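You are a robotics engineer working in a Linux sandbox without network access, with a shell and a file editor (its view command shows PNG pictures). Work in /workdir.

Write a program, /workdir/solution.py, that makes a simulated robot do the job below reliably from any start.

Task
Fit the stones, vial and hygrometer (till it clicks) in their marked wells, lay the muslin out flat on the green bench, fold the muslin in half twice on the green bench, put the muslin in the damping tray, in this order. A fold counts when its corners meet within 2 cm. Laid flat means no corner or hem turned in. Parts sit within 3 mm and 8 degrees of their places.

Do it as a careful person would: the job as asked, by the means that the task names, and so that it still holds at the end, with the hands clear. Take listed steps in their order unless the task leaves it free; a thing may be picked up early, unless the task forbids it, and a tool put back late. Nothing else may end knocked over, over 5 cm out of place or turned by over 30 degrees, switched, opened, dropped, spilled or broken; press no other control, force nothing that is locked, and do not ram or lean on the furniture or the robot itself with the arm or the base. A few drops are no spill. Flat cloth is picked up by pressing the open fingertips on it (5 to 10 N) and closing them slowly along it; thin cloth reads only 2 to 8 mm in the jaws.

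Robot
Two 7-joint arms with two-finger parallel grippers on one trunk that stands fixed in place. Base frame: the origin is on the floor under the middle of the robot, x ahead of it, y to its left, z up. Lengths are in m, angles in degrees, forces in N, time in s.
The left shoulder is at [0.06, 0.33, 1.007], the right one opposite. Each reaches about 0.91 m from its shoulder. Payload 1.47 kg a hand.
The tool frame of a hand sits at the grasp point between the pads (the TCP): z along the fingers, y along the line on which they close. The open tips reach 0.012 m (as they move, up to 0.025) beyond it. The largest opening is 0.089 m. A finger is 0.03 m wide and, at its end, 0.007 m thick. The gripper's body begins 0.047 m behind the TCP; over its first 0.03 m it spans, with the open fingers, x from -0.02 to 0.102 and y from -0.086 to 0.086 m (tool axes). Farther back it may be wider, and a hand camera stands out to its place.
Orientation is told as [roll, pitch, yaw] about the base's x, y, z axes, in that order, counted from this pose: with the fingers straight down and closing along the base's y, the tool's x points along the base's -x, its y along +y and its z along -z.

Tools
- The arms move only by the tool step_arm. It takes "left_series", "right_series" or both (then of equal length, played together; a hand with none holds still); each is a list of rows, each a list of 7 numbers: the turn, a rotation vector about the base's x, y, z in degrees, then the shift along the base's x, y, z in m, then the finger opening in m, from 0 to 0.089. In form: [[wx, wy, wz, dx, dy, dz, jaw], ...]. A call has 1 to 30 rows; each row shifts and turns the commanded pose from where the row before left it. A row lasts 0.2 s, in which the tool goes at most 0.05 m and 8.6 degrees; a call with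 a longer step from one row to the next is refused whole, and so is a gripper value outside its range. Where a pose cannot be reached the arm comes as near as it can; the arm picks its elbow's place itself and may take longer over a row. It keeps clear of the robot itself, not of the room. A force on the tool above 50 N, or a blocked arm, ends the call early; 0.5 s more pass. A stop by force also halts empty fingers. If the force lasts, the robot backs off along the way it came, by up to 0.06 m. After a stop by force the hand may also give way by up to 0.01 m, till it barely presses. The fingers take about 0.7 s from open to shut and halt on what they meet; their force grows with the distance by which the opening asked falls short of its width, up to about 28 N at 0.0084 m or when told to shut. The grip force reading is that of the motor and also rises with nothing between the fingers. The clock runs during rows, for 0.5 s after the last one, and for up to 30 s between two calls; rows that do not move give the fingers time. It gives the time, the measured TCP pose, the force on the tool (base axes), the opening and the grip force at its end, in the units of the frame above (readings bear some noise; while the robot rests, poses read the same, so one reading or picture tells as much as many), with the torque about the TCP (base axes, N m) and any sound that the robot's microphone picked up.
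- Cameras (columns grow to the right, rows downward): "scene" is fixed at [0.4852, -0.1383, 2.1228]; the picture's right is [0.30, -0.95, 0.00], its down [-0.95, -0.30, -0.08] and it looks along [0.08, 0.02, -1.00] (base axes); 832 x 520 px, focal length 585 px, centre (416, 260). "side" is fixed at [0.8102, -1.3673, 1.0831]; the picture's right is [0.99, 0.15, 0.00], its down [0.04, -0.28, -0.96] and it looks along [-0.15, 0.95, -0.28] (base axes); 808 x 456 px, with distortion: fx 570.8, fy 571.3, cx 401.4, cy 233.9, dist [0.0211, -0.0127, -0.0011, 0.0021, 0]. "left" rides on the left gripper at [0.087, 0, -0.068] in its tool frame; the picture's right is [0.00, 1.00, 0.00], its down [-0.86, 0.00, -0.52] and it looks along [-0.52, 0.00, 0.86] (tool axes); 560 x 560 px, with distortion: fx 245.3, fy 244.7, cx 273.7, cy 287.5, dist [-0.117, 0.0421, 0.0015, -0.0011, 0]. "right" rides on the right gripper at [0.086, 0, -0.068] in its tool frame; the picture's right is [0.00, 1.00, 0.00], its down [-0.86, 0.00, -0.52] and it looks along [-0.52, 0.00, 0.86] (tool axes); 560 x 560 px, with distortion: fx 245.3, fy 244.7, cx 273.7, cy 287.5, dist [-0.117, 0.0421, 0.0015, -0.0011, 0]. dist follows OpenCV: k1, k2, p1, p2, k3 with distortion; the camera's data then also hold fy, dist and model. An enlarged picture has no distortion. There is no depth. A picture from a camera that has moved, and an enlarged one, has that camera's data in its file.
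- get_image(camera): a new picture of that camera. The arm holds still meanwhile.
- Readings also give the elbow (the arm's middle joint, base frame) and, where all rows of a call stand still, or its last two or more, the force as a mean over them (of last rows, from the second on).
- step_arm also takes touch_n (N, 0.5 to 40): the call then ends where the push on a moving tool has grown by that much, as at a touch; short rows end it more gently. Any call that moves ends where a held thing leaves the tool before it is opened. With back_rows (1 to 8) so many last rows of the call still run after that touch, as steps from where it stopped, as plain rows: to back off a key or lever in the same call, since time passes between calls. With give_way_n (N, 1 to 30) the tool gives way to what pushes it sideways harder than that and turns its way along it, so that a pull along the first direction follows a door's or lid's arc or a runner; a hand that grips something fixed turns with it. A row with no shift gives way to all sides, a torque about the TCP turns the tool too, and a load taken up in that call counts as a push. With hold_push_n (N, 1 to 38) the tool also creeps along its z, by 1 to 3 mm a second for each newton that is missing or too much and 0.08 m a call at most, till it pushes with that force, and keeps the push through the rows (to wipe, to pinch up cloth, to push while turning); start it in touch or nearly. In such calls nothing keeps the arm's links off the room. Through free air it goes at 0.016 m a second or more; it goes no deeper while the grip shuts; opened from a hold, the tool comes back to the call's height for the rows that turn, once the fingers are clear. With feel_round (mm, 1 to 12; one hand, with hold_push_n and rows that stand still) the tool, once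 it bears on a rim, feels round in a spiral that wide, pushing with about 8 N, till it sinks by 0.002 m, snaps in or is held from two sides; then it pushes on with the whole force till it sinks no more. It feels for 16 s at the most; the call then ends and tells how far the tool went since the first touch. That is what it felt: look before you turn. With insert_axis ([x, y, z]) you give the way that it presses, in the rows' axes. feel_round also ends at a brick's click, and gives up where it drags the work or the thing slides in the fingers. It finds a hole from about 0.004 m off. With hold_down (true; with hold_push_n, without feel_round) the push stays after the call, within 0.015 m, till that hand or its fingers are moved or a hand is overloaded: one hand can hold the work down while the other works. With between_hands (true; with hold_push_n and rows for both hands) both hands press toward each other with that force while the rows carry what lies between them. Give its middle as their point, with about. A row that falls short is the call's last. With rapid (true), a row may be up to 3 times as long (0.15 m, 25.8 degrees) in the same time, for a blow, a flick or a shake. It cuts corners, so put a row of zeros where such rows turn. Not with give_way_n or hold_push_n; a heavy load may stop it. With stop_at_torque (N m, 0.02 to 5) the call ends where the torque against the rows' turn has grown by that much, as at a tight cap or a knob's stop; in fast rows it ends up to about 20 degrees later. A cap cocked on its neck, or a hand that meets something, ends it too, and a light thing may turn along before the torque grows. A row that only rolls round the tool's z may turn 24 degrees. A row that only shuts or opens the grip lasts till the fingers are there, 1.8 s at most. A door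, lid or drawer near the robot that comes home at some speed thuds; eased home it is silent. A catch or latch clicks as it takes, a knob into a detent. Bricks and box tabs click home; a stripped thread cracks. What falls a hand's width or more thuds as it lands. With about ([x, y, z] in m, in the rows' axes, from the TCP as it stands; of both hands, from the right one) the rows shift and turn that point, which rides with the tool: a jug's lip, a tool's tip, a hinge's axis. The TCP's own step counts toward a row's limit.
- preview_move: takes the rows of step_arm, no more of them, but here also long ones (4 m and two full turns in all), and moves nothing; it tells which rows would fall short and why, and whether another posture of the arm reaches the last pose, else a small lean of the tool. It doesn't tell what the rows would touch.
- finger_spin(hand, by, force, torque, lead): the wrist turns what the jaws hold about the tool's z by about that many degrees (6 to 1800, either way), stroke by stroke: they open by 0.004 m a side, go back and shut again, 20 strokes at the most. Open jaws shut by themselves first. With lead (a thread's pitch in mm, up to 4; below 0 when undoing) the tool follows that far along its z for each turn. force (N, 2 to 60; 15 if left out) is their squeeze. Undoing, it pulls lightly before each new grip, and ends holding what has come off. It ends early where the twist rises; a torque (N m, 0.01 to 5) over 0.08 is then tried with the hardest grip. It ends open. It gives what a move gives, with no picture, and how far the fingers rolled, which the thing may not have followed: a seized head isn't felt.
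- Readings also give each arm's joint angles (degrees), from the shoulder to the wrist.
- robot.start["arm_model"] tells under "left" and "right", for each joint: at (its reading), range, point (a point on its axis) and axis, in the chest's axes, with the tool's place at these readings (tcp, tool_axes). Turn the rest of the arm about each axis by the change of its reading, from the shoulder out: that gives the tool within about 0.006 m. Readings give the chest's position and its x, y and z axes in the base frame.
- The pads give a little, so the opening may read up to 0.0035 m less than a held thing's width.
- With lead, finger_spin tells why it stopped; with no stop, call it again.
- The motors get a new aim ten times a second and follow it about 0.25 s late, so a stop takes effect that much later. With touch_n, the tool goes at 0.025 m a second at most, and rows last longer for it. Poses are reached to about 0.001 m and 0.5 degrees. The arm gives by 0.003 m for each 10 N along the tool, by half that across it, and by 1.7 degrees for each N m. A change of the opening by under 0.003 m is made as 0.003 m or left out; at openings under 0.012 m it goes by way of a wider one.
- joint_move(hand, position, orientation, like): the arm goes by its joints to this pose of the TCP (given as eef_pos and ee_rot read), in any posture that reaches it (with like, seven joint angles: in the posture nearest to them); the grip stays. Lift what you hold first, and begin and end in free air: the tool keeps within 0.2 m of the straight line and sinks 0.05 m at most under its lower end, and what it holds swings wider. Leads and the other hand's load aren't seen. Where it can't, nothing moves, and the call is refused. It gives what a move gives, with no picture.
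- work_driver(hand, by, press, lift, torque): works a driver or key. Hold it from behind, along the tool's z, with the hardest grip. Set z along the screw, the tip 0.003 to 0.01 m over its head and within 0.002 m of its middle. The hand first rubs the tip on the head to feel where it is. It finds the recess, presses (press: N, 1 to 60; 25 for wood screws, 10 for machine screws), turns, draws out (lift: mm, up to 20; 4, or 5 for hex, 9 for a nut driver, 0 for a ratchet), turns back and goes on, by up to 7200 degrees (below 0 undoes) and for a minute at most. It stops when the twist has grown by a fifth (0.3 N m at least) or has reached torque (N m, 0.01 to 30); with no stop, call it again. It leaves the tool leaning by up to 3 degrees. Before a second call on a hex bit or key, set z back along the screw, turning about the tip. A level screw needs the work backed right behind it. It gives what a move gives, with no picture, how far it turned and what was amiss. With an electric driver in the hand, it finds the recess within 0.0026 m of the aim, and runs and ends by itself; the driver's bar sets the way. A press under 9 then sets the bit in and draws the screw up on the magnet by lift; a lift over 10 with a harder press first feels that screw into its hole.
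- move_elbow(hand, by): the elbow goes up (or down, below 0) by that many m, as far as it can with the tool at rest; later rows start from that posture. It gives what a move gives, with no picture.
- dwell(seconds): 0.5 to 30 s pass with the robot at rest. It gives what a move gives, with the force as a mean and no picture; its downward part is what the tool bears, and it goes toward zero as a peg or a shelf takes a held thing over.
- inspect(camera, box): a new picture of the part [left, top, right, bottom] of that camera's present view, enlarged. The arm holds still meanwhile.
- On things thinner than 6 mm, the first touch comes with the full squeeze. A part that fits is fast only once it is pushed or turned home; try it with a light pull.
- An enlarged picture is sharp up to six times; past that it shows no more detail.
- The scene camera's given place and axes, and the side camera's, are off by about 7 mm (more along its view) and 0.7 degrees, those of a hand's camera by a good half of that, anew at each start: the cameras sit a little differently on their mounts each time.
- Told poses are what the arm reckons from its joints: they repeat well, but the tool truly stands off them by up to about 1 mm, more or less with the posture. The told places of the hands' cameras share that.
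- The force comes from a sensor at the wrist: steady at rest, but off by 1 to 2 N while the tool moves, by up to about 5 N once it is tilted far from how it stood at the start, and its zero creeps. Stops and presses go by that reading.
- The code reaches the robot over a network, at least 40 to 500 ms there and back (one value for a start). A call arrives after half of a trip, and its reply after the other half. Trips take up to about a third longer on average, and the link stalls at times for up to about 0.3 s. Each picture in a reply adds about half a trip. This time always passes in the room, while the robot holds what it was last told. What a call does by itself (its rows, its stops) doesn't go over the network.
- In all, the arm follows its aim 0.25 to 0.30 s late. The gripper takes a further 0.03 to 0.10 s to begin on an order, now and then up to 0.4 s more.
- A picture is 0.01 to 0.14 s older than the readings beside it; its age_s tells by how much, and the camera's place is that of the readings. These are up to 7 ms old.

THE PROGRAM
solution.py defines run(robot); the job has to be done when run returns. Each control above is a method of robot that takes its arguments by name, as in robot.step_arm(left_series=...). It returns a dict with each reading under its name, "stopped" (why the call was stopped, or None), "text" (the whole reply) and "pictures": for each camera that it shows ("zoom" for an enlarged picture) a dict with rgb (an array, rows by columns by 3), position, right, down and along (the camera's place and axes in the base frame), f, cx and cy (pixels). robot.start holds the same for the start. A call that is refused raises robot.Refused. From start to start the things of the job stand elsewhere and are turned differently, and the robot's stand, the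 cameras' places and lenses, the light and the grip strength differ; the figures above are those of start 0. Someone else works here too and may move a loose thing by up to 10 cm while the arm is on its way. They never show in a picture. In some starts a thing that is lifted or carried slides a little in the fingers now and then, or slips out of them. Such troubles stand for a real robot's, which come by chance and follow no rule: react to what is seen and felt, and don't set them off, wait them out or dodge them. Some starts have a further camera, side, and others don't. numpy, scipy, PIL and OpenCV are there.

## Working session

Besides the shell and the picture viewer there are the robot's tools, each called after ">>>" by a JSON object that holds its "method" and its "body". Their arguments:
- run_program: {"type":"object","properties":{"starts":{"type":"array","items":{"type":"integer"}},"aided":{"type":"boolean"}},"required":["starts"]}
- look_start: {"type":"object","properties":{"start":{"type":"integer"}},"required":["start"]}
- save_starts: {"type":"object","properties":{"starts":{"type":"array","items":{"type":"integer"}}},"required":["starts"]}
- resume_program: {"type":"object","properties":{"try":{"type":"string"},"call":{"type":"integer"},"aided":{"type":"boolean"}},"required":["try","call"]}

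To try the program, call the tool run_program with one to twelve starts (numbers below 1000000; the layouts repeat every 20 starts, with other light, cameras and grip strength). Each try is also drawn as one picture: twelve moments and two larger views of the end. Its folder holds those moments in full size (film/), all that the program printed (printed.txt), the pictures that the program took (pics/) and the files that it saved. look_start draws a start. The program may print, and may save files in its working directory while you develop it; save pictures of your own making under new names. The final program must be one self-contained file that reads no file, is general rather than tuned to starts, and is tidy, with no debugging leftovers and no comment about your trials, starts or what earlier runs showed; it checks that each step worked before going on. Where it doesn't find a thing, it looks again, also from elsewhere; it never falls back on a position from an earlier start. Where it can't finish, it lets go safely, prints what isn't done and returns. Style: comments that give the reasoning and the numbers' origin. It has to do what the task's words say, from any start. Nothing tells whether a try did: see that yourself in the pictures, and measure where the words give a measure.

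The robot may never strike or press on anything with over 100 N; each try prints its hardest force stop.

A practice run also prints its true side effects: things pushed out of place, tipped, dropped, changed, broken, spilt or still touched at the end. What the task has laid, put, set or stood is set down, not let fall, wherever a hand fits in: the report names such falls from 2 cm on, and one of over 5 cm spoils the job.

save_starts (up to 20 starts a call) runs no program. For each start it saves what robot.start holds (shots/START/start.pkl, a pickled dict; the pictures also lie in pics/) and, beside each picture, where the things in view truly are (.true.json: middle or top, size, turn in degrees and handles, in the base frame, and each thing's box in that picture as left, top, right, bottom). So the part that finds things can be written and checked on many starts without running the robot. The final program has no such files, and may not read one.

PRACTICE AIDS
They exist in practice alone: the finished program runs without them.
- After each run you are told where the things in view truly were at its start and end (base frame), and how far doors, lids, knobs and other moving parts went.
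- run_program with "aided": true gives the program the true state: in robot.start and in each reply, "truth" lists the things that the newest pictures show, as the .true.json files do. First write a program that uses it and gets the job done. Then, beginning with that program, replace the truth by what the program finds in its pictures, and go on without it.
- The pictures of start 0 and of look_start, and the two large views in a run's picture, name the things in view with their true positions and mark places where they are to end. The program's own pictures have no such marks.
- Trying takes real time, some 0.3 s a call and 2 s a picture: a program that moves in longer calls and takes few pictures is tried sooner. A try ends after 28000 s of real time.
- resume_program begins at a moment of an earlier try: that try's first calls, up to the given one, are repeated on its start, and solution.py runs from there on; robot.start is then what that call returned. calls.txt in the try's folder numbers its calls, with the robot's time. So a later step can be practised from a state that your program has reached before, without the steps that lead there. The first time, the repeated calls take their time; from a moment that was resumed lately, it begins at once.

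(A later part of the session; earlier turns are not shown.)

View /workdir/v/a.png

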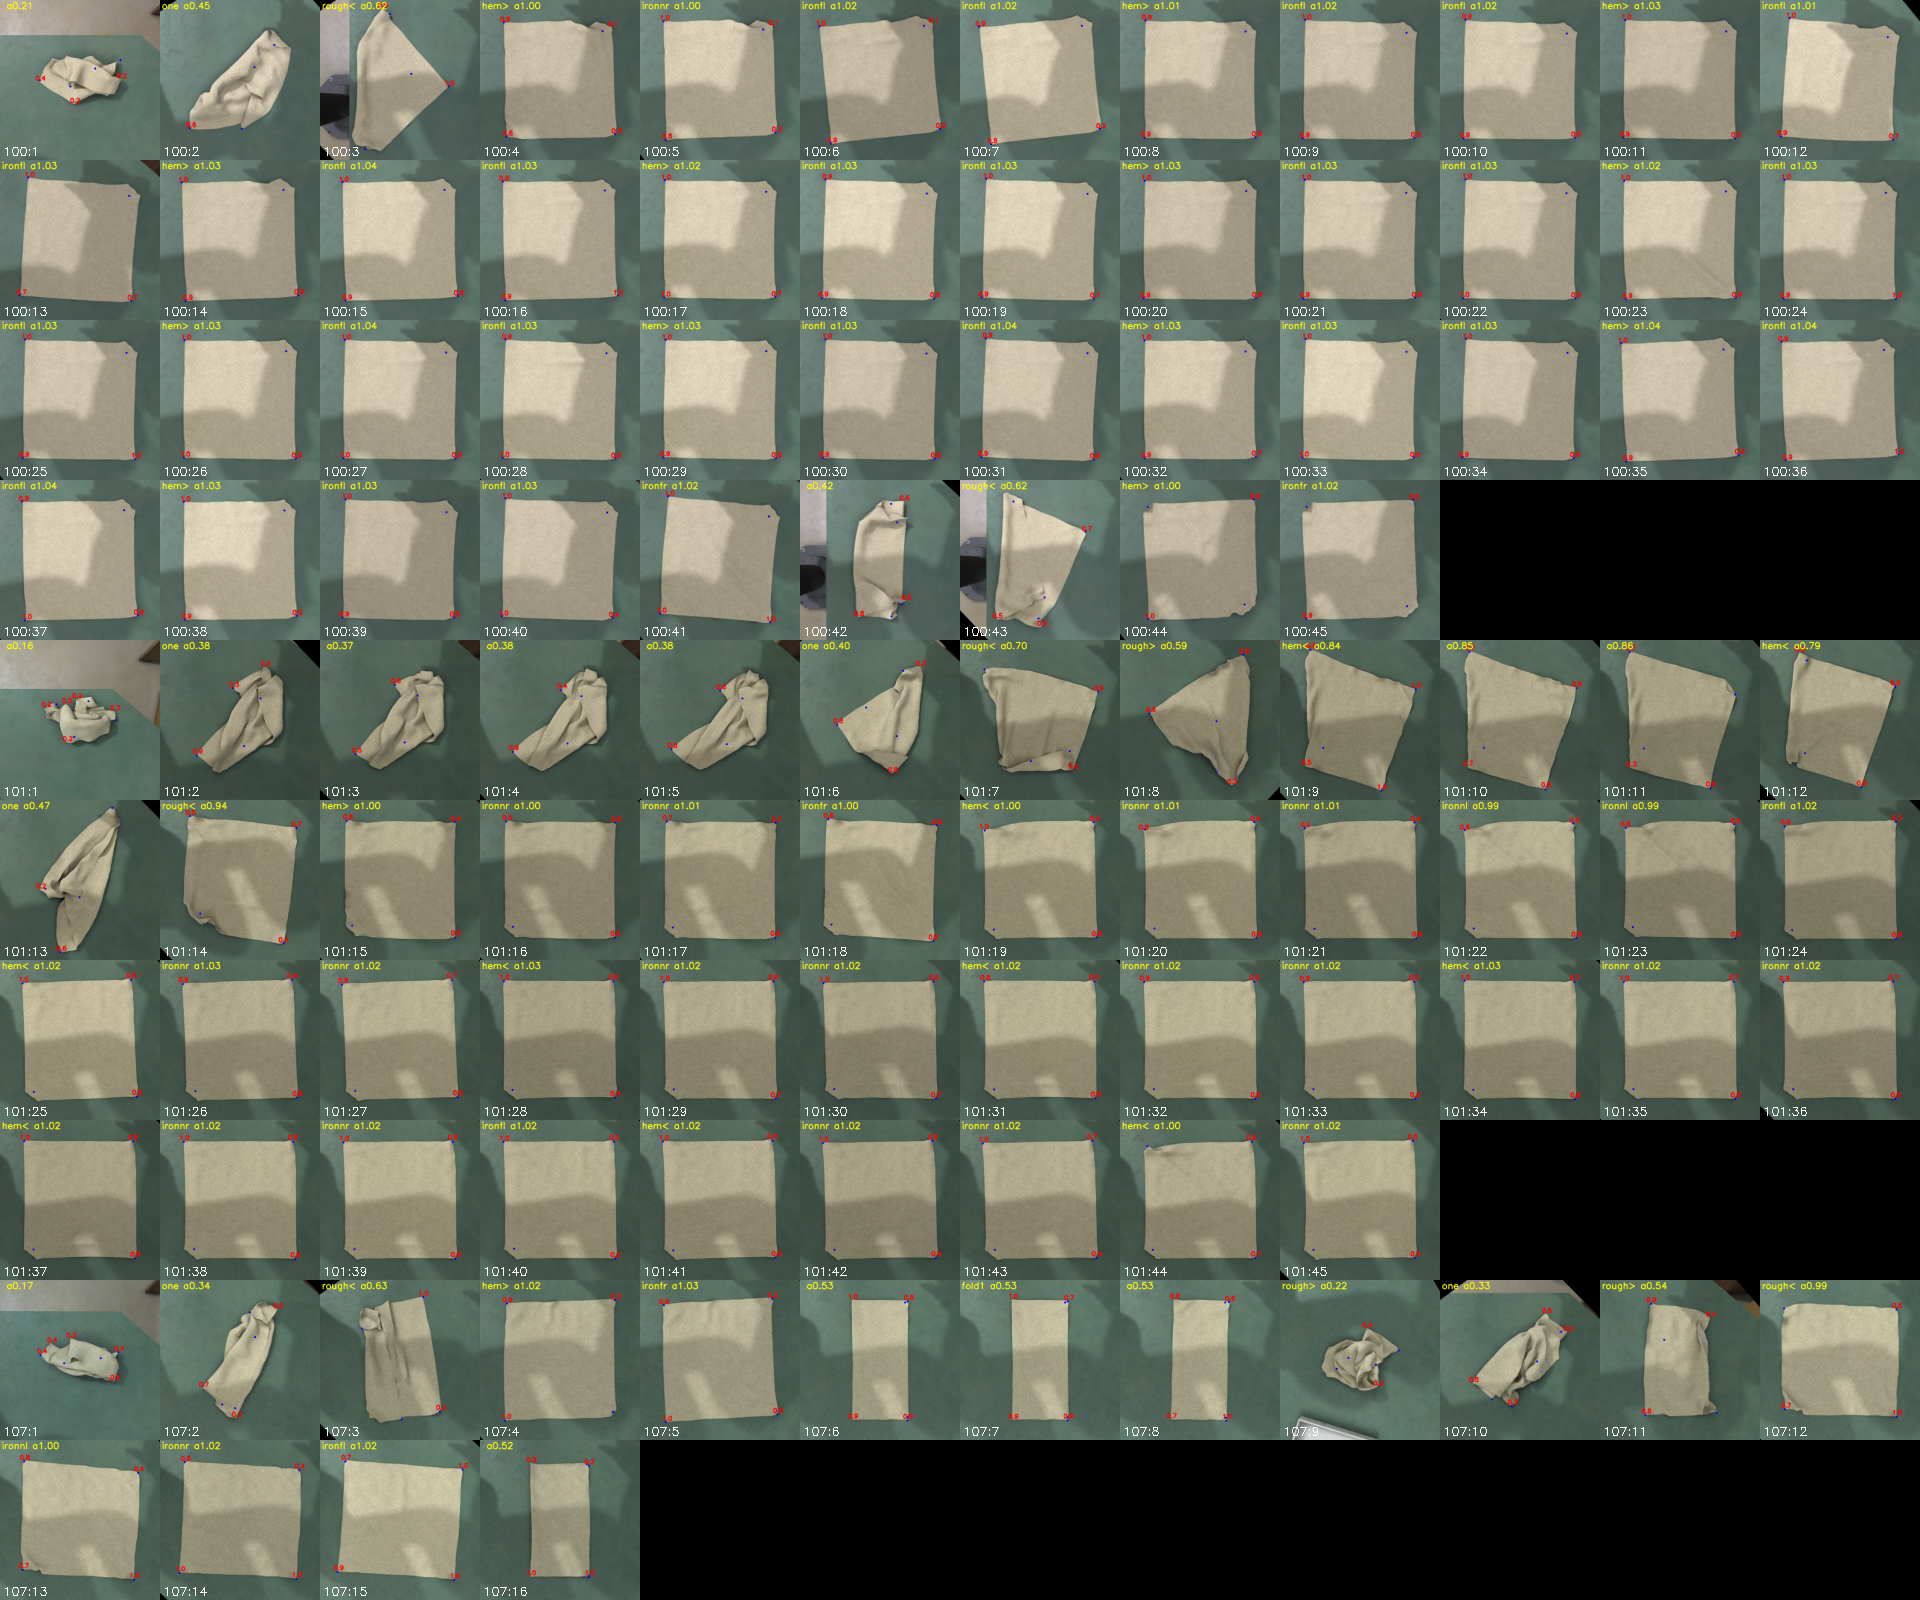

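```bash
cd /workdir && ls && wc -l src/*.py dev/*.py && cat src/a_arms.py src/b_eyes.py
```

```text
dev
pics
runs
shots
solution.py
src
start0
v
   238 src/a_arms.py
   181 src/b_eyes.py
   139 src/c_tray.py
    42 src/d_parts.py
    95 src/e_bench.py
   151 src/f_fit.py
    94 src/g_sheet.py
   222 src/h_cloth.py
   156 src/i_flatten.py
   104 src/j_fold.py
   115 dev/base.py
    47 dev/cam.py
   196 dev/cloth1.py
    17 dev/crop.py
     6 dev/log.py
    50 dev/mock.py
    12 dev/mont.py
    27 dev/report.py
    13 dev/rows.py
    12 dev/run.py
    28 dev/run2.py
     3 dev/stack.py
    14 dev/t1.py
    13 dev/t10.py
    12 dev/t11.py
    18 dev/t12.py
    16 dev/t13.py
    10 dev/t14.py
    15 dev/t15.py
    17 dev/t2.py
    12 dev/t3.py
    14 dev/t4.py
    27 dev/t5.py
    36 dev/t6.py
    32 dev/t7.py
    20 dev/t8.py
     7 dev/t9.py
    33 dev/x1.py
    50 dev/x2.py
    11 dev/x3.py
    17 dev/x4.py
    13 dev/x5.py
    47 dev/x6.py
    57 dev/x7.py
   230 dev/x_cloth.py
    43 dev/x_common.py
  2712 total
import itertools

import cv2
import numpy as np
from scipy import ndimage, optimize
from scipy.spatial.transform import Rotation

HANDS = ('left', 'right')
SHOULDER = {'left': np.array([0.06, 0.33, 1.007]), 'right': np.array([0.06, -0.33, 1.007])}
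OPEN = 0.089
BENCH_Z = 0.73
FINGERS_DOWN = np.diag([-1.0, 1.0, -1.0])      # the tool's axes at roll = pitch = yaw = 0


class Failed(Exception):
    """A step of the job could not be finished."""


# ---------------------------------------------------------------- plane geometry

def unit(v):
    v = np.asarray(v, float)
    return v / max(np.linalg.norm(v), 1e-12)


def length(v):
    return np.linalg.norm(v, axis=-1)


def heading(v):
    return float(np.degrees(np.arctan2(v[1], v[0])))


def toward(degrees):
    a = np.radians(degrees)
    return np.stack([np.cos(a), np.sin(a)], -1)


def wrap(degrees):
    return (degrees + 180.0) % 360.0 - 180.0


def cross(a, b):
    return a[..., 0] * b[..., 1] - a[..., 1] * b[..., 0]


def left_of(v):
    return np.stack([-v[..., 1], v[..., 0]], -1)


def at_height(xy, z):
    xy = np.asarray(xy, float)
    return np.concatenate([xy, np.broadcast_to(z, xy.shape[:-1])[..., None]], -1)


def other(hand):
    return 'left' if hand == 'right' else 'right'


# ---------------------------------------------------------------- moving the arms

def tip_length(jaw):
    """How far the fingertips reach beyond the TCP: they swing on an arc as they close."""
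    return float(np.interp(jaw, [0, 0.015, 0.03, 0.05, 0.07, OPEN],
                           [0.0243, 0.0249, 0.0248, 0.0227, 0.0185, 0.012]))


class Pose:
    """Place of the TCP, yaw, lean and opening. The yaw is not wrapped, so that it also tells
    which way round the wrist turns. The lean points where the fingers point, in degrees."""

    def __init__(self, p, yaw, lean=(0, 0), jaw=0.0):
        self.p, self.yaw = np.array(p, float), float(yaw)
        self.lean, self.jaw = np.array(lean, float), float(jaw)

    @classmethod
    def from_axes(cls, p, axes, near_yaw, jaw):
        z = axes[:, 2]
        lean = unit(z[:2]) * np.degrees(np.arctan2(length(z[:2]), -z[2]))
        upright = Rotation.from_rotvec([-lean[1], lean[0], 0], degrees=True).as_matrix()
        yaw = heading((upright @ axes @ FINGERS_DOWN)[:, 0])
        return cls(p, near_yaw + wrap(yaw - near_yaw), lean, jaw)

    @property
    def xy(self):
        return self.p[:2]

    @property
    def z(self):
        return self.p[2]

    @property
    def axes(self):
        lean = Rotation.from_rotvec([self.lean[1], -self.lean[0], 0], degrees=True)
        return (lean * Rotation.from_euler('z', self.yaw, degrees=True)).as_matrix() @ FINGERS_DOWN

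    def but(self, p=None, xy=None, z=None, yaw=None, lean=None, jaw=None):
        p = np.array(self.p if p is None else p, float)
        if xy is not None:
            p[:2] = xy
        if z is not None:
            p[2] = z
        return Pose(p, self.yaw if yaw is None else yaw, self.lean if lean is None else lean,
                    self.jaw if jaw is None else jaw)

    def mix(self, to, t):
        return Pose(self.p + t * (to.p - self.p), self.yaw + t * (to.yaw - self.yaw),
                    self.lean + t * (to.lean - self.lean), self.jaw + t * (to.jaw - self.jaw))


def azimuth(hand, p):
    return heading(np.asarray(p)[:2] - SHOULDER[hand][:2])


def spare_reach(hand, pose):
    """By the arm model the wrist lies 0.247 m behind the TCP and 0.076 m toward the shoulder,
    and can get 0.649 m away from the shoulder."""
    z, d = pose.axes[:, 2], pose.p - SHOULDER[hand]
    out = unit([d[0], d[1], 0])
    return 0.649 - length(d - 0.247 * z - 0.076 * unit(out - z * (out @ z)))


def leaned(hand, pose, way=None, most=60):
    """The pose, with the fingers leaning outward just so far that the arm reaches it."""
    way = unit(pose.xy - SHOULDER[hand][:2]) if way is None else np.asarray(way, float)
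    for angle in np.arange(0, most + 0.1, 2.5):
        result = pose.but(lean=pose.lean + angle * way)
        if spare_reach(hand, result) >= 0.02:
            break
    return result


class Arms:
    """Turns poses into rows of step_arm and keeps track of what was commanded."""

    def __init__(self, robot):
        self.robot, self.reply, self.heard, self.cmd = robot, robot.start, '', {}
        for hand in HANDS:
            wrist = self.reply[hand + '_joint angles'][6] * (1 if hand == 'left' else -1)
            place, width = self.reply[hand + '_eef_pos'], self.width(hand)
            self.cmd[hand] = Pose.from_axes(place, self.axes(hand), azimuth(hand, place) + 180 + wrist,
                                            width if width > 0.01 else 0.0)

    def axes(self, hand):
        turn = Rotation.from_euler('xyz', self.reply[hand + '_ee_rot'], degrees=True)
        return turn.as_matrix() @ FINGERS_DOWN

    def pose(self, hand):
        cmd = self.cmd[hand]
        return Pose.from_axes(self.reply[hand + '_eef_pos'], self.axes(hand), cmd.yaw, cmd.jaw)

    def width(self, hand):
        return self.reply[hand + '_width']

    def force(self, hand):
        return np.array(self.reply[hand + '_wrist_force'])

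    def wrist_yaw(self, hand, places, yaw, period=180, near=None):
        """Of the yaws that equal this one but for the period, the one nearest to `near` that the
        wrist can hold at all the places. Its stop lies where the yaw equals the arm's azimuth."""
        azimuths = [azimuth(hand, p) for p in np.atleast_2d(places)]
        low, high = max(azimuths) + 12, min(azimuths) + 348
        near = self.cmd[hand].yaw if near is None else near
        options = yaw + period * np.arange(-8, 9)
        beyond = np.maximum(np.maximum(low - options, options - high), 0)
        return float(np.clip(options[np.argmin(1000 * beyond + abs(options - near))], low, high))

    def play(self, paths, **options):
        """One row for each pose of the paths. Returns why the robot stopped early, or None."""
        for first in range(0, len(next(iter(paths.values()))), 30):
            series = {}
            for hand, path in paths.items():
                rows = series[hand + '_series'] = []
                for pose in path[first:first + 30]:
                    before, self.cmd[hand] = self.cmd[hand], pose
                    turn = Rotation.from_matrix(pose.axes @ before.axes.T).as_rotvec(degrees=True)
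                    rows.append([float(v) for v in (*turn, *(pose.p - before.p), np.clip(pose.jaw, 0, OPEN))])
            self.reply = self.robot.step_arm(**series, **options)
            self.heard += self.reply['text']
            extra = [l for l in self.reply['text'].split('\n') if not l.startswith(('time', 'left_', 'right_', 'chest', 'stopped')) and 'joints allow' not in l]  #DEV
            if extra: print('   TEXT', extra)  #DEV
            stopped = self.reply['stopped']
            open('joints.txt', 'a').write('%.1f %s\n' % (self.reply['time'], '  |  '.join('%s y%.0f l%s %s' % (self.cmd[h].p.round(2), self.cmd[h].yaw, self.cmd[h].lean.round(), np.round(self.reply[h + '_joint angles']).astype(int).tolist()) for h in HANDS)))  #DEV
            push = options.get('hold_push_n', 0)
            if not stopped and not push and any(length(self.pose(h).p - self.cmd[h].p) > 0.008 for h in paths):
                stopped = 'the arm fell short'
            if stopped or push:
                for hand in paths:
                    # A pushing tool has crept along its axis, and gives by 0.3 mm a newton.
                    reached = self.pose(hand)
                    self.cmd[hand] = reached.but(p=reached.p + 0.0003 * push * (not stopped) * reached.axes[:, 2])
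            if stopped:
                if 'touch_n' not in options or 'touch' not in stopped: print('   STOP', self.reply['time'], stopped)  #DEV
                return stopped
        return None

    def go(self, goals, step=0.045, turn=8.0, rest=0, **options):
        """Moves the hands together through their goals (a pose or a list of poses each)."""
        goals = {h: g if isinstance(g, list) else [g] for h, g in goals.items()}
        paths = {h: [self.cmd[h]] for h in goals}
        for k in range(max(map(len, goals.values()))):
            legs = {h: (paths[h][-1], g[min(k, len(g) - 1)]) for h, g in goals.items()}
            rows = max(max(length(b.p - a.p) / step, (abs(b.yaw - a.yaw) + length(b.lean - a.lean)) / turn, 1)
                       for a, b in legs.values())
            rows = int(np.ceil(rows - 1e-9))
            for h, (a, b) in legs.items():
                paths[h] += [a.mix(b, (i + 1) / rows) for i in range(rows)]
        return self.play({h: path[1:] + [path[-1]] * rest for h, path in paths.items()}, **options)

    def unwind(self, hand):
        """While the upper arm stands upright, joints 1 and 3 can drift against each other toward
        their stops. This turns them back; it needs free air round the hand."""
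        pose = self.pose(hand)
        if abs(self.reply[hand + '_joint angles'][2]) > 50 and pose.z > 0.95:
            print('   unwind', hand, self.reply[hand + '_joint angles'])  #DEV
            try:
                self.reply = self.robot.joint_move(hand=hand, position=pose.p.tolist(),
                                                   orientation=list(self.reply[hand + '_ee_rot']),
                                                   like=[azimuth(hand, pose.p), 0, 0, 110, 0, 75, 0])
            except self.robot.Refused:
                print('   REFUSED')  #DEV
                return
            self.cmd[hand] = self.pose(hand)

    def point(self, hand, in_tool):
        """Where a point that rides with the tool is now."""
        return self.pose(hand).p + self.axes(hand) @ in_tool

    def settle(self, hand, xy, in_tool=np.zeros(3)):
        """Brings that point over xy, taking out the millimetre or so by which the arm misses a pose."""
        for _ in range(3):
            miss = xy - self.point(hand, in_tool)[:2]
            if length(miss) > 0.00025:
                self.go({hand: self.cmd[hand].but(xy=self.cmd[hand].xy + miss)})

    def touch_down(self, hand, lowest, force=3, step=0.004):
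        """Lowers the hand till it feels something. Returns whether it did."""
        return bool(self.go({hand: self.cmd[hand].but(z=lowest)}, step=step, touch_n=force))


# ---------------------------------------------------------------- cameras

CAMERA_IN_TOOL = np.array([0.087, 0, -0.068])
CAMERA_AXES = np.array([[0, 1, 0], [-0.855, 0, -0.519], [-0.519, 0, 0.855]])     # right, down, along


class View:
    """A hand camera's picture with its place. `mount` corrects the told place: a shift and a
    rotation vector, both in the tool's axes. `white` is the bench's tint in this camera."""

    def __init__(self, picture, tool, mount, white):
        self.picture, self.tool, self.white, self.rgb = picture, tool, white, picture['rgb']
        tool_axes = tool.axes
        self.at = np.array(picture['position'], float) + tool_axes @ mount[:3]
        told = np.array([picture['right'], picture['down'], picture['along']], float)
        self.axes = told @ Rotation.from_rotvec(tool_axes @ mount[3:6]).as_matrix().T
        self.focal = np.array([picture['f'], picture.get('fy') or picture['f']])
        self.centre = np.array([picture['cx'], picture['cy']]) - 0.5    # array indices are pixel middles
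        self.dist = np.zeros(5) if picture.get('dist') is None else np.array(picture['dist'], float)

    def mounted(self, mount):
        return View(self.picture, self.tool, mount, self.white)

    def pixel(self, points):
        c = (np.asarray(points, float) - self.at) @ self.axes.T
        x, y = np.moveaxis(np.clip(c[..., :2] / np.maximum(c[..., 2:], 1e-4), -3, 3), -1, 0)
        k1, k2, p1, p2, k3 = self.dist
        r = x * x + y * y
        g = 1 + r * (k1 + r * (k2 + r * k3))
        return self.centre + self.focal * np.stack([x * g + 2 * p1 * x * y + p2 * (r + 2 * x * x),
                                                    y * g + p1 * (r + 2 * y * y) + 2 * p2 * x * y], -1)

    def holds(self, pixels, margin=1):
        size = np.array(self.rgb.shape[1::-1])
        return np.all((pixels >= margin) & (pixels <= size - 1 - margin), -1)

    def hit(self, pixels, z):
        """Where the pixels' rays meet the level plane at height z."""
        seen = ((np.asarray(pixels, float) - self.centre) / self.focal).reshape(-1, 1, 2)
        ideal = cv2.undistortPointsIter(seen, np.eye(3), self.dist, None, None, (cv2.TERM_CRITERIA_COUNT, 20, 0))
        rays = at_height(ideal.reshape(np.shape(pixels)), 1.0) @ self.axes
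        return self.at[:2] + rays[..., :2] * (z - self.at[2]) / rays[..., 2:]

    def cast(self, points, z):
        """Where points in space appear on the level plane at height z."""
        rays = np.asarray(points, float) - self.at
        return self.at[:2] + rays[..., :2] * (z - self.at[2]) / rays[..., 2:]


class Map:
    """A square of the bench as seen from straight above: columns along x, rows along y."""

    def __init__(self, centre, half, cell):
        self.origin, self.cell = np.asarray(centre, float)[:2] - half, cell
        self.size = int(round(2 * half / cell))
        steps = np.arange(self.size)
        self.places = self.xy(np.stack(np.meshgrid(steps, steps), -1))

    def xy(self, cells):
        return self.origin + np.asarray(cells, float) * self.cell

    def cells(self, xy):
        return (np.asarray(xy, float) - self.origin) / self.cell

    def draw(self, view, z):
        """The view laid on the plane at height z, and where it has anything to show."""
        pixels = view.pixel(at_height(self.places, z)).astype(np.float32)
        return cv2.remap(view.rgb, pixels[..., 0], pixels[..., 1], cv2.INTER_LINEAR), view.holds(pixels)

    def tints(self, view, z, blur=1.0, shade=1.0):
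        """How much warmer and yellower than the bench each place looks, and where that can be
        told: inside the picture, and at most `shade` darker than the bench (the fingers are black)."""
        image, shown = self.draw(view, z)
        warm, yellow, light = tints(image, blur)
        return warm - view.white[0], yellow - view.white[1], shown & (light > view.white[2] - shade)

    def region(self, polygon):
        mask = np.zeros((self.size, self.size), np.uint8)
        return cv2.fillPoly(mask, [np.round(self.cells(polygon) * 16).astype(np.int32)], 1, shift=4) > 0

    def outlines(self, mask):
        """Outer outlines of the mask's blobs, the largest first."""
        found = cv2.findContours(mask.astype(np.uint8), cv2.RETR_EXTERNAL, cv2.CHAIN_APPROX_NONE)[0]
        return [self.xy(c[:, 0]) for c in sorted(found, key=cv2.contourArea, reverse=True)]


def sample(image, pixels):
    return ndimage.map_coordinates(image, [pixels[..., 1], pixels[..., 0]], order=1, mode='nearest')


def tints(rgb, blur):
    """Logarithms of red over green, of green over blue, and of the brightest of the three. The
    two ratios stay the same in light and shadow; a colour cast only adds a constant to them."""
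    red, green, blue = np.moveaxis(np.log(cv2.GaussianBlur(rgb.astype(np.float32), (0, 0), blur) + 4), -1, 0)
    return red - green, green - blue, np.maximum(np.maximum(red, green), blue)


def area(outline):
    return abs(np.sum(cross(outline, np.roll(outline, -1, 0)))) / 2


def hull(points):
    return cv2.convexHull(np.asarray(points, np.float32))[:, 0].astype(float)


def depth_in(polygon, xy):
    """Distance from the polygon's outline: above zero inside it."""
    return cv2.pointPolygonTest(np.asarray(polygon, np.float32), (float(xy[0]), float(xy[1])), True)


class Eyes:
    """The two hand cameras. Only they are used: no arm hides their view, and their mounts can be measured."""

    def __init__(self, arms):
        self.arms, self.mount, self.white, self.lens = arms, {hand: np.zeros(6) for hand in HANDS}, {}, {}

    def look(self, hand, box=None):
        robot = self.arms.robot
        reply = robot.get_image(camera=hand) if box is None else robot.inspect(camera=hand, box=list(box))
        self.truth = reply.get('truth')  #DEV
        picture = reply['pictures'][hand if box is None else 'zoom']
        if hand not in self.white:
            # Under any colour cast the bench is the one large thing with green above red and blue.
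            warm, yellow, light = tints(picture['rgb'], 1.5)
            green = (warm < -0.07) & (yellow > 0.02) & (light > np.log(50))
            if green.mean() < 0.03:
                raise Failed('the green bench is not in view')
            self.white[hand] = [np.median(values[green]) for values in (warm, yellow, light)]
            self.lens[hand] = picture
        return View(picture, self.arms.pose(hand), self.mount[hand], self.white[hand])

    def zoom(self, hand, point, half):
        """An enlarged picture of what lies within `half` of the point."""
        tool = self.arms.pose(hand)
        told = dict(self.lens[hand], position=tool.p + tool.axes @ CAMERA_IN_TOOL)
        told.update(zip(('right', 'down', 'along'), CAMERA_AXES @ tool.axes.T))
        view = View(told, tool, self.mount[hand], None)
        size = len(view.rgb)
        reach = np.clip(view.focal[0] * half / ((point - view.at) @ view.axes[2]), size / 12, size / 2)
        middle = np.clip(view.pixel(point), reach, size - reach)
        return self.look(hand, [int(v) for v in (*middle - reach, *middle + reach)])

    def pose_to_see(self, hand, camera, target, yaw=None):
        """Pose with the camera at a place, looking 12 degrees off the fingers' direction at the
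        target, which then lies in the middle of what the gripper leaves free of the picture."""
        camera = np.asarray(camera, float)
        yaw = azimuth(hand, camera) + 180 if yaw is None else yaw
        sight, wanted = np.array([-np.sin(np.radians(12)), 0, np.cos(np.radians(12))]), unit(target - camera)
        lean = optimize.least_squares(lambda v: Pose(camera, yaw, v).axes @ sight - wanted, [0.1, 0.1]).x
        pose = Pose(camera, yaw, lean, OPEN)
        return leaned(hand, pose.but(p=camera - pose.axes @ CAMERA_IN_TOOL))

    def mount_by_fingers(self, hand, views):
        """Shifts the camera till the fully open fingers' known outline lies on their dark image."""
        view = views[0].mounted(np.zeros(6))
        axes = view.tool.axes
        grey = ndimage.gaussian_filter(np.mean([v.rgb[..., 1] for v in views], 0), 1.0)
        points, normals = [], []
        for side in (-1, 1):
            y = side * self.arms.width(hand) / 2
            edge = view.tool.p + np.array([[0.015, y + side * 0.006, 0.012], [0.015, y, 0.012],
                                           [-0.015, y, 0.012], [-0.015, y, -0.008]]) @ axes.T
            for a, b, count in zip(edge, edge[1:], (6, 10, 10)):
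                points += [a + t * (b - a) for t in np.linspace(0.2, 0.8, count)]
                normals += [side * left_of(unit(view.pixel(b) - view.pixel(a)))] * count
        points, normals = np.array(points), np.array(normals)

        def cost(shift):
            pixels = view.pixel(points - (shift @ axes.T)[..., None, :])
            near_out, near_in, far_out, far_in = (sample(grey, pixels + k * normals) for k in (1, -1, 3, -3))
            return -np.mean(np.clip((near_out - near_in) / (far_out + far_in + 10), -0.3, 0.3), -1)

        steps = np.linspace(-0.012, 0.012, 25)
        grid = np.stack(np.meshgrid(steps, steps, steps), -1).reshape(-1, 3)
        start = grid[np.argmin(cost(grid))]
        simplex = np.vstack([start, start + 0.0005 * np.eye(3)])
        best = optimize.minimize(cost, start, method='Nelder-Mead', options=dict(initial_simplex=simplex, xatol=2e-5))
        self.mount[hand] = np.r_[best.x, 0, 0, 0]
        print('fingers', hand, (best.x * 1e3).round(1), round(-best.fun, 2))  #DEV
```

```bash
cd /workdir && cat src/f_fit.py src/e_bench.py
```

```text
class Fitter:
    """Puts the parts in their wells with the right hand. The fingers close across the row of
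    wells, where no neighbour is in their way. A well's floor is level with the bay's."""

    def __init__(self, place):
        self.place, self.arms, self.eyes = place, place.arms, place.eyes

    def move(self, goals, **options):
        return self.arms.go({'right': goals}, **options)

    def tell(self, tag, part):  #DEV
        print(part.name, tag, 't', self.arms.reply['time'], 'w', self.arms.width('right'))  #DEV

    def holds(self, part):
        return self.arms.width('right') > part.diameter - 0.008

    def find(self, part, well):
        """Where the next such part stands. One in or by this well comes first; earlier wells are done."""
        for view in self.place.tray_views():
            tray = self.place.tray
            for view in (self.eyes.zoom('right', at_height(tray.centre, BAY_Z), 0.19), view):
                found = []
                for floor in (BAY_Z, BENCH_Z):
                    for xy, misfit, bias in part.sightings(view, tray.centre, 0.3, floor):
                        on_bench = tray.floor_at(xy) == BENCH_Z
                        if floor == BAY_Z: print('   seen', part.name, np.round(tray.frame @ (xy - tray.centre), 4), round(misfit * 1e3, 1), round(bias * 1e3, 1))  #DEV
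                        done = any(length(xy - tray.well(k)) < 0.012 for k in range(well))
                        near = depth_in(self.place.bench, xy) > 0 and depth_in(tray.outline(), xy) > -0.13
                        if misfit < 0.004 and on_bench == (floor == BENCH_Z) and near and not done:
                            found.append(xy)
                if found:
                    return min(found, key=lambda xy: length(xy - tray.well(well)))
        raise Failed(f'no upright {part.name} was found')

    def close_look(self, part, xy, floor, limit):
        """The part's place from an enlarged picture, if it stands within the limit of xy."""
        view = self.eyes.zoom('right', at_height(xy, floor + np.mean(part.band[1:])), 0.045)
        seen = part.sightings(view, xy, 0.055, floor)
        print('   near', [((((s[0] - xy) @ toward(self.arms.cmd['right'].yaw + np.array([0, 90])).T) * 1e3).round(1).tolist(), round(float(s[1]) * 1e3, 1), round(float(s[2]) * 1e3, 1)) for s in seen][:2])  #DEV
        return next((s[0] for s in seen if s[1] < 0.004 and length(s[0] - xy) < limit), None)

    def pick(self, part, xy, well):
        """Grips the part. Returns the middle of its foot in the tool's axes, or None if it has gone."""
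        arms, tray = self.arms, self.place.tray
        floor, jaw = tray.floor_at(xy), part.diameter + 0.018
        yaw = arms.wrist_yaw('right', [xy, tray.well(well)], tray.yaw)
        hover = Pose([*xy, max(floor + part.height + 0.012 + tip_length(jaw), 0.8)], yaw, jaw=jaw)
        self.move([hover.but(z=0.88), hover])
        xy = self.close_look(part, xy, floor, 0.015)
        if xy is None:
            return None
        arms.settle('right', xy)
        grip = arms.cmd['right'].but(z=floor + part.grip + tip_length(part.diameter))
        if self.move(grip, step=0.005, touch_n=4):
            return None
        self.move(grip.but(jaw=part.diameter + 0.004))
        self.move(grip.but(jaw=part.diameter - 0.012), rest=1)
        self.tell('gripped', part)  #DEV
        # The part and later the well are seen from the same side and distance, so that what is
        # left of the camera's error is the same for both.
        xy = self.close_look(part, arms.pose('right').xy, floor, 0.006) if self.holds(part) else None
        return None if xy is None else (at_height(xy, floor) - arms.pose('right').p) @ arms.axes('right')

    def carry(self, xy, foot):
        """Takes the part over xy, low enough that it would stay upright if it slipped."""
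        over = self.arms.cmd['right'].but(z=RIM_Z + 0.008 + foot[2])
        return self.move(over, step=0.02) or self.move(over.but(xy=xy), step=0.03)

    def insert(self, part, well, foot):
        """Lowers the held part into the well. Returns whether it sank in."""
        arms, place = self.arms, self.place
        for _ in range(3):
            target = place.tray.well(well)
            if self.carry(target, foot) or not self.holds(part):
                print('LOST', part.name)  #DEV
                return False
            self.tell('over', part)  #DEV
            place.track_tray(self.eyes.look('right'))
            if length(place.tray.well(well) - target) < 0.005:
                break
        over = arms.cmd['right'].but(z=STRIP_Z + 0.004 + foot[2])
        if self.move(over, step=0.005, touch_n=4):
            return False
        place.tray = place.tray.fitted(self.eyes.look('right')) or place.tray
        print('   well moved', ((place.tray.well(well) - target) * 1e3).round(1))  #DEV
        # A part that is dragged over the rim tips between the pads, so the search round the aim
        # lifts it each time. Its rings lie as far apart as the well has play.
        for offset in (np.zeros(2), *0.0008 * toward(np.arange(0, 360, 60)), *0.0016 * toward(np.arange(0, 360, 36))):
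            arms.settle('right', place.tray.well(well) + offset, foot)
            arms.touch_down('right', BAY_Z - 0.004 + foot[2], force=3, step=0.002)
            height = arms.point('right', foot)[2]
            F = toward(arms.cmd['right'].yaw + np.array([0, 90])).T  #DEV
            self.tell('touch %.4f %s' % (height, ((arms.point('right', foot)[:2] - place.tray.well(well)) @ F * 1e3).round(1)), part)  #DEV
            if not self.holds(part) or abs(height - STRIP_Z) > 0.0015:
                break
            self.move(arms.cmd['right'].but(z=over.z - 0.002))
        # A part that has slid down in the fingers meets the floor early, but still below the rim.
        return height < STRIP_Z - 0.0015

    def put_back(self, part, xy, foot):
        """A part that has shifted in the fingers rights itself when it is stood in the bay again."""
        if self.holds(part) and not self.carry(xy, foot):
            self.arms.touch_down('right', BAY_Z - 0.01 + foot[2], force=3, step=0.003)

    def let_go(self, part):
        pose = self.arms.pose('right').but(jaw=part.diameter + 0.014)
        self.move(pose, rest=2)
        self.move(pose.but(z=max(pose.z, STRIP_Z + part.height + 0.035)), step=0.02)

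    def press_home(self, part, well):
        """Presses on the part with the shut fingertips; their height tells whether it is seated."""
        arms = self.arms
        seated = BAY_Z + part.height + tip_length(0)
        pose = arms.cmd['right'].but(xy=self.place.tray.well(well), z=seated + 0.02, jaw=0)
        self.move([pose.but(z=max(pose.z, arms.cmd['right'].z)), pose], rest=2)
        arms.touch_down('right', seated - 0.006, force=4, step=0.002)
        self.tell('top %.4f' % (arms.pose('right').z - seated), part)  #DEV
        if part is HYGROMETER:
            for push in (12, 18, 25):
                arms.heard = ''
                arms.play({'right': [arms.cmd['right']] * 6}, hold_push_n=push)
                print('push', push, 'snap' in arms.heard)  #DEV
                if 'snap' in arms.heard:
                    break
            self.move(pose)
            arms.touch_down('right', seated - 0.006, force=4, step=0.002)
            self.tell('top %.4f' % (arms.pose('right').z - seated), part)  #DEV
        home = abs(arms.pose('right').z - seated) < 0.002
        self.move(pose)
        return home

    def fit(self, part, well):
        for _ in range(6):
            xy = self.find(part, well)
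            if length(xy - self.place.tray.well(well)) < 0.003 and self.press_home(part, well):
                return
            foot = self.pick(part, xy, well)
            sunk = foot is not None and self.insert(part, well, foot)
            if foot is not None and not sunk:
                self.put_back(part, self.place.tray.xy([0, 0.03]), foot)
            self.let_go(part)
            if sunk and self.press_home(part, well):
                return
            print('RETRY', part.name)  #DEV
        raise Failed(f'the {part.name} would not go into its well')

    def run(self):
        for well, part in enumerate((STONE, STONE, STONE, VIAL, HYGROMETER)):
            self.fit(part, well)


# ---------------------------------------------------------------- the workplace

class Workplace:
    """What all steps share: the arms, the cameras, and where the bench and the tray are."""

    def __init__(self, robot):
        self.arms = Arms(robot)
        self.eyes = Eyes(self.arms)
        self.bench = self.tray = None

    def survey(self):
        """Each camera looks down on its half of the bench from three places."""
        arms, eyes = self.arms, self.eyes
        views = {hand: [eyes.look(hand)] for hand in HANDS}
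        arms.go({hand: arms.cmd[hand].but(xy=SHOULDER[hand][:2] + [0.38, 0], z=1.1, jaw=OPEN) for hand in HANDS})
        for x, y, turn in ((0.42, 0.36, 110), (0.58, 0.33, 180)):
            goals = {}
            for hand, side in zip(HANDS, (1, -1)):
                target = np.array([x, side * y, BENCH_Z])
                goals[hand] = eyes.pose_to_see(hand, target + [0, 0, 0.55], target, 180 + side * (turn - 180))
            arms.go(goals)
            for hand in HANDS:
                views[hand].append(eyes.look(hand))
        plan = Map((0.65, -0.15), 0.9, 0.004)
        green = np.zeros((plan.size, plan.size), bool)
        for hand in HANDS:
            eyes.mount_by_fingers(hand, views[hand])
            views[hand] = [view.mounted(eyes.mount[hand]) for view in views[hand]]
            for view in views[hand]:
                warm, yellow, shown = plan.tints(view, BENCH_Z)
                green |= shown & (abs(warm) < 0.09) & (abs(yellow) < 0.12)
        green = cv2.morphologyEx(green.astype(np.uint8), cv2.MORPH_OPEN, np.ones((7, 7), np.uint8))
        self.bench = hull(plan.outlines(green)[0])
        cv2.imwrite('bench.png', np.hstack([cv2.polylines(plan.draw(v, BENCH_Z)[0], [plan.cells(self.bench).astype(np.int32)], True, (255, 0, 0)) for h in HANDS for v in views[h][1:]])[..., ::-1])  #DEV
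        self.tray = next(filter(None, map(spot_tray, views['right'][::-1] + views['left'][::-1])), None)
        if self.tray is None:
            raise Failed('the tray was not found')

    def view_from(self, hand, camera, target, yaw=None):
        """Takes the camera there, well above everything on the bench, and looks."""
        pose, now = self.eyes.pose_to_see(hand, camera, target, yaw), self.arms.cmd[hand]
        self.arms.go({hand: [now.but(z=max(now.z, min(pose.z, 0.88))), pose]})
        return self.eyes.look(hand)

    def track_tray(self, view):
        """Updates the tray's place from the view. Returns whether it shows the tray."""
        tray = self.tray.fitted(view)
        if tray is None:
            tray = spot_tray(view)
            tray = tray and tray.fitted(view)
        self.tray = tray or self.tray
        return tray is not None

    def tray_views(self):
        """Views of the tray and what lies round it, from one side after another."""
        for u, v, height in ((0, 0.08, 0.3), (0, -0.12, 0.32), (0.1, 0.1, 0.48), (-0.1, -0.1, 0.48)):
            target = np.array([*self.tray.xy([u, v]), STRIP_Z])
            yaw = self.arms.wrist_yaw('right', target, self.tray.yaw)
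            view = self.view_from('right', target + [0, 0, height], target, yaw)
            if self.track_tray(view):
                yield view

    def see_tray(self):
        view = next(self.tray_views(), None)
        if view is None:
            raise Failed('the tray was not found')
        return view

    def calibrate(self):
        """The wells leave half a millimetre of play, so the right camera's mount is measured on
        the strip: from several heights, sides and yaws, which tell its shifts from its tilts."""
        hand = 'right'
        for _ in range(3):
            views, trays = [], []
            middle = np.array([*self.tray.xy([0, 0.12]), STRIP_Z])
            yaw = self.arms.wrist_yaw(hand, middle, self.tray.yaw)
            spin = 1 if yaw - azimuth(hand, middle) < 180 else -1
            for u, v, height, turn in ((0, 0, 0.32, 150), (0, 0, 0.2, 90), (0.08, 0.03, 0.2, 0), (-0.08, 0.03, 0.2, 0)):
                target = middle + [*np.array([u, v]) @ self.tray.frame, 0]
                view = self.view_from(hand, target + [0, 0, height], target, yaw + spin * turn)
                tray = spot_tray(view)
                tray = tray and tray.fitted(view, free_height=True)
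                if tray:
                    views.append(view)
                    trays.append(tray)
            if len(views) >= 3:
                mount, tray, misfit = mount_by_tray(views, trays, self.eyes.mount[hand])
                print('mount', len(views), (mount[:3] * 1e3).round(1), np.degrees(mount[3:]).round(2), round(misfit * 1e3, 2), tray.centre.round(4), round(tray.yaw, 1))  #DEV
                if misfit < 0.0008:
                    self.eyes.mount[hand], self.tray = mount, tray
                    return
            self.see_tray()
        raise Failed('the wells could not be measured')
```

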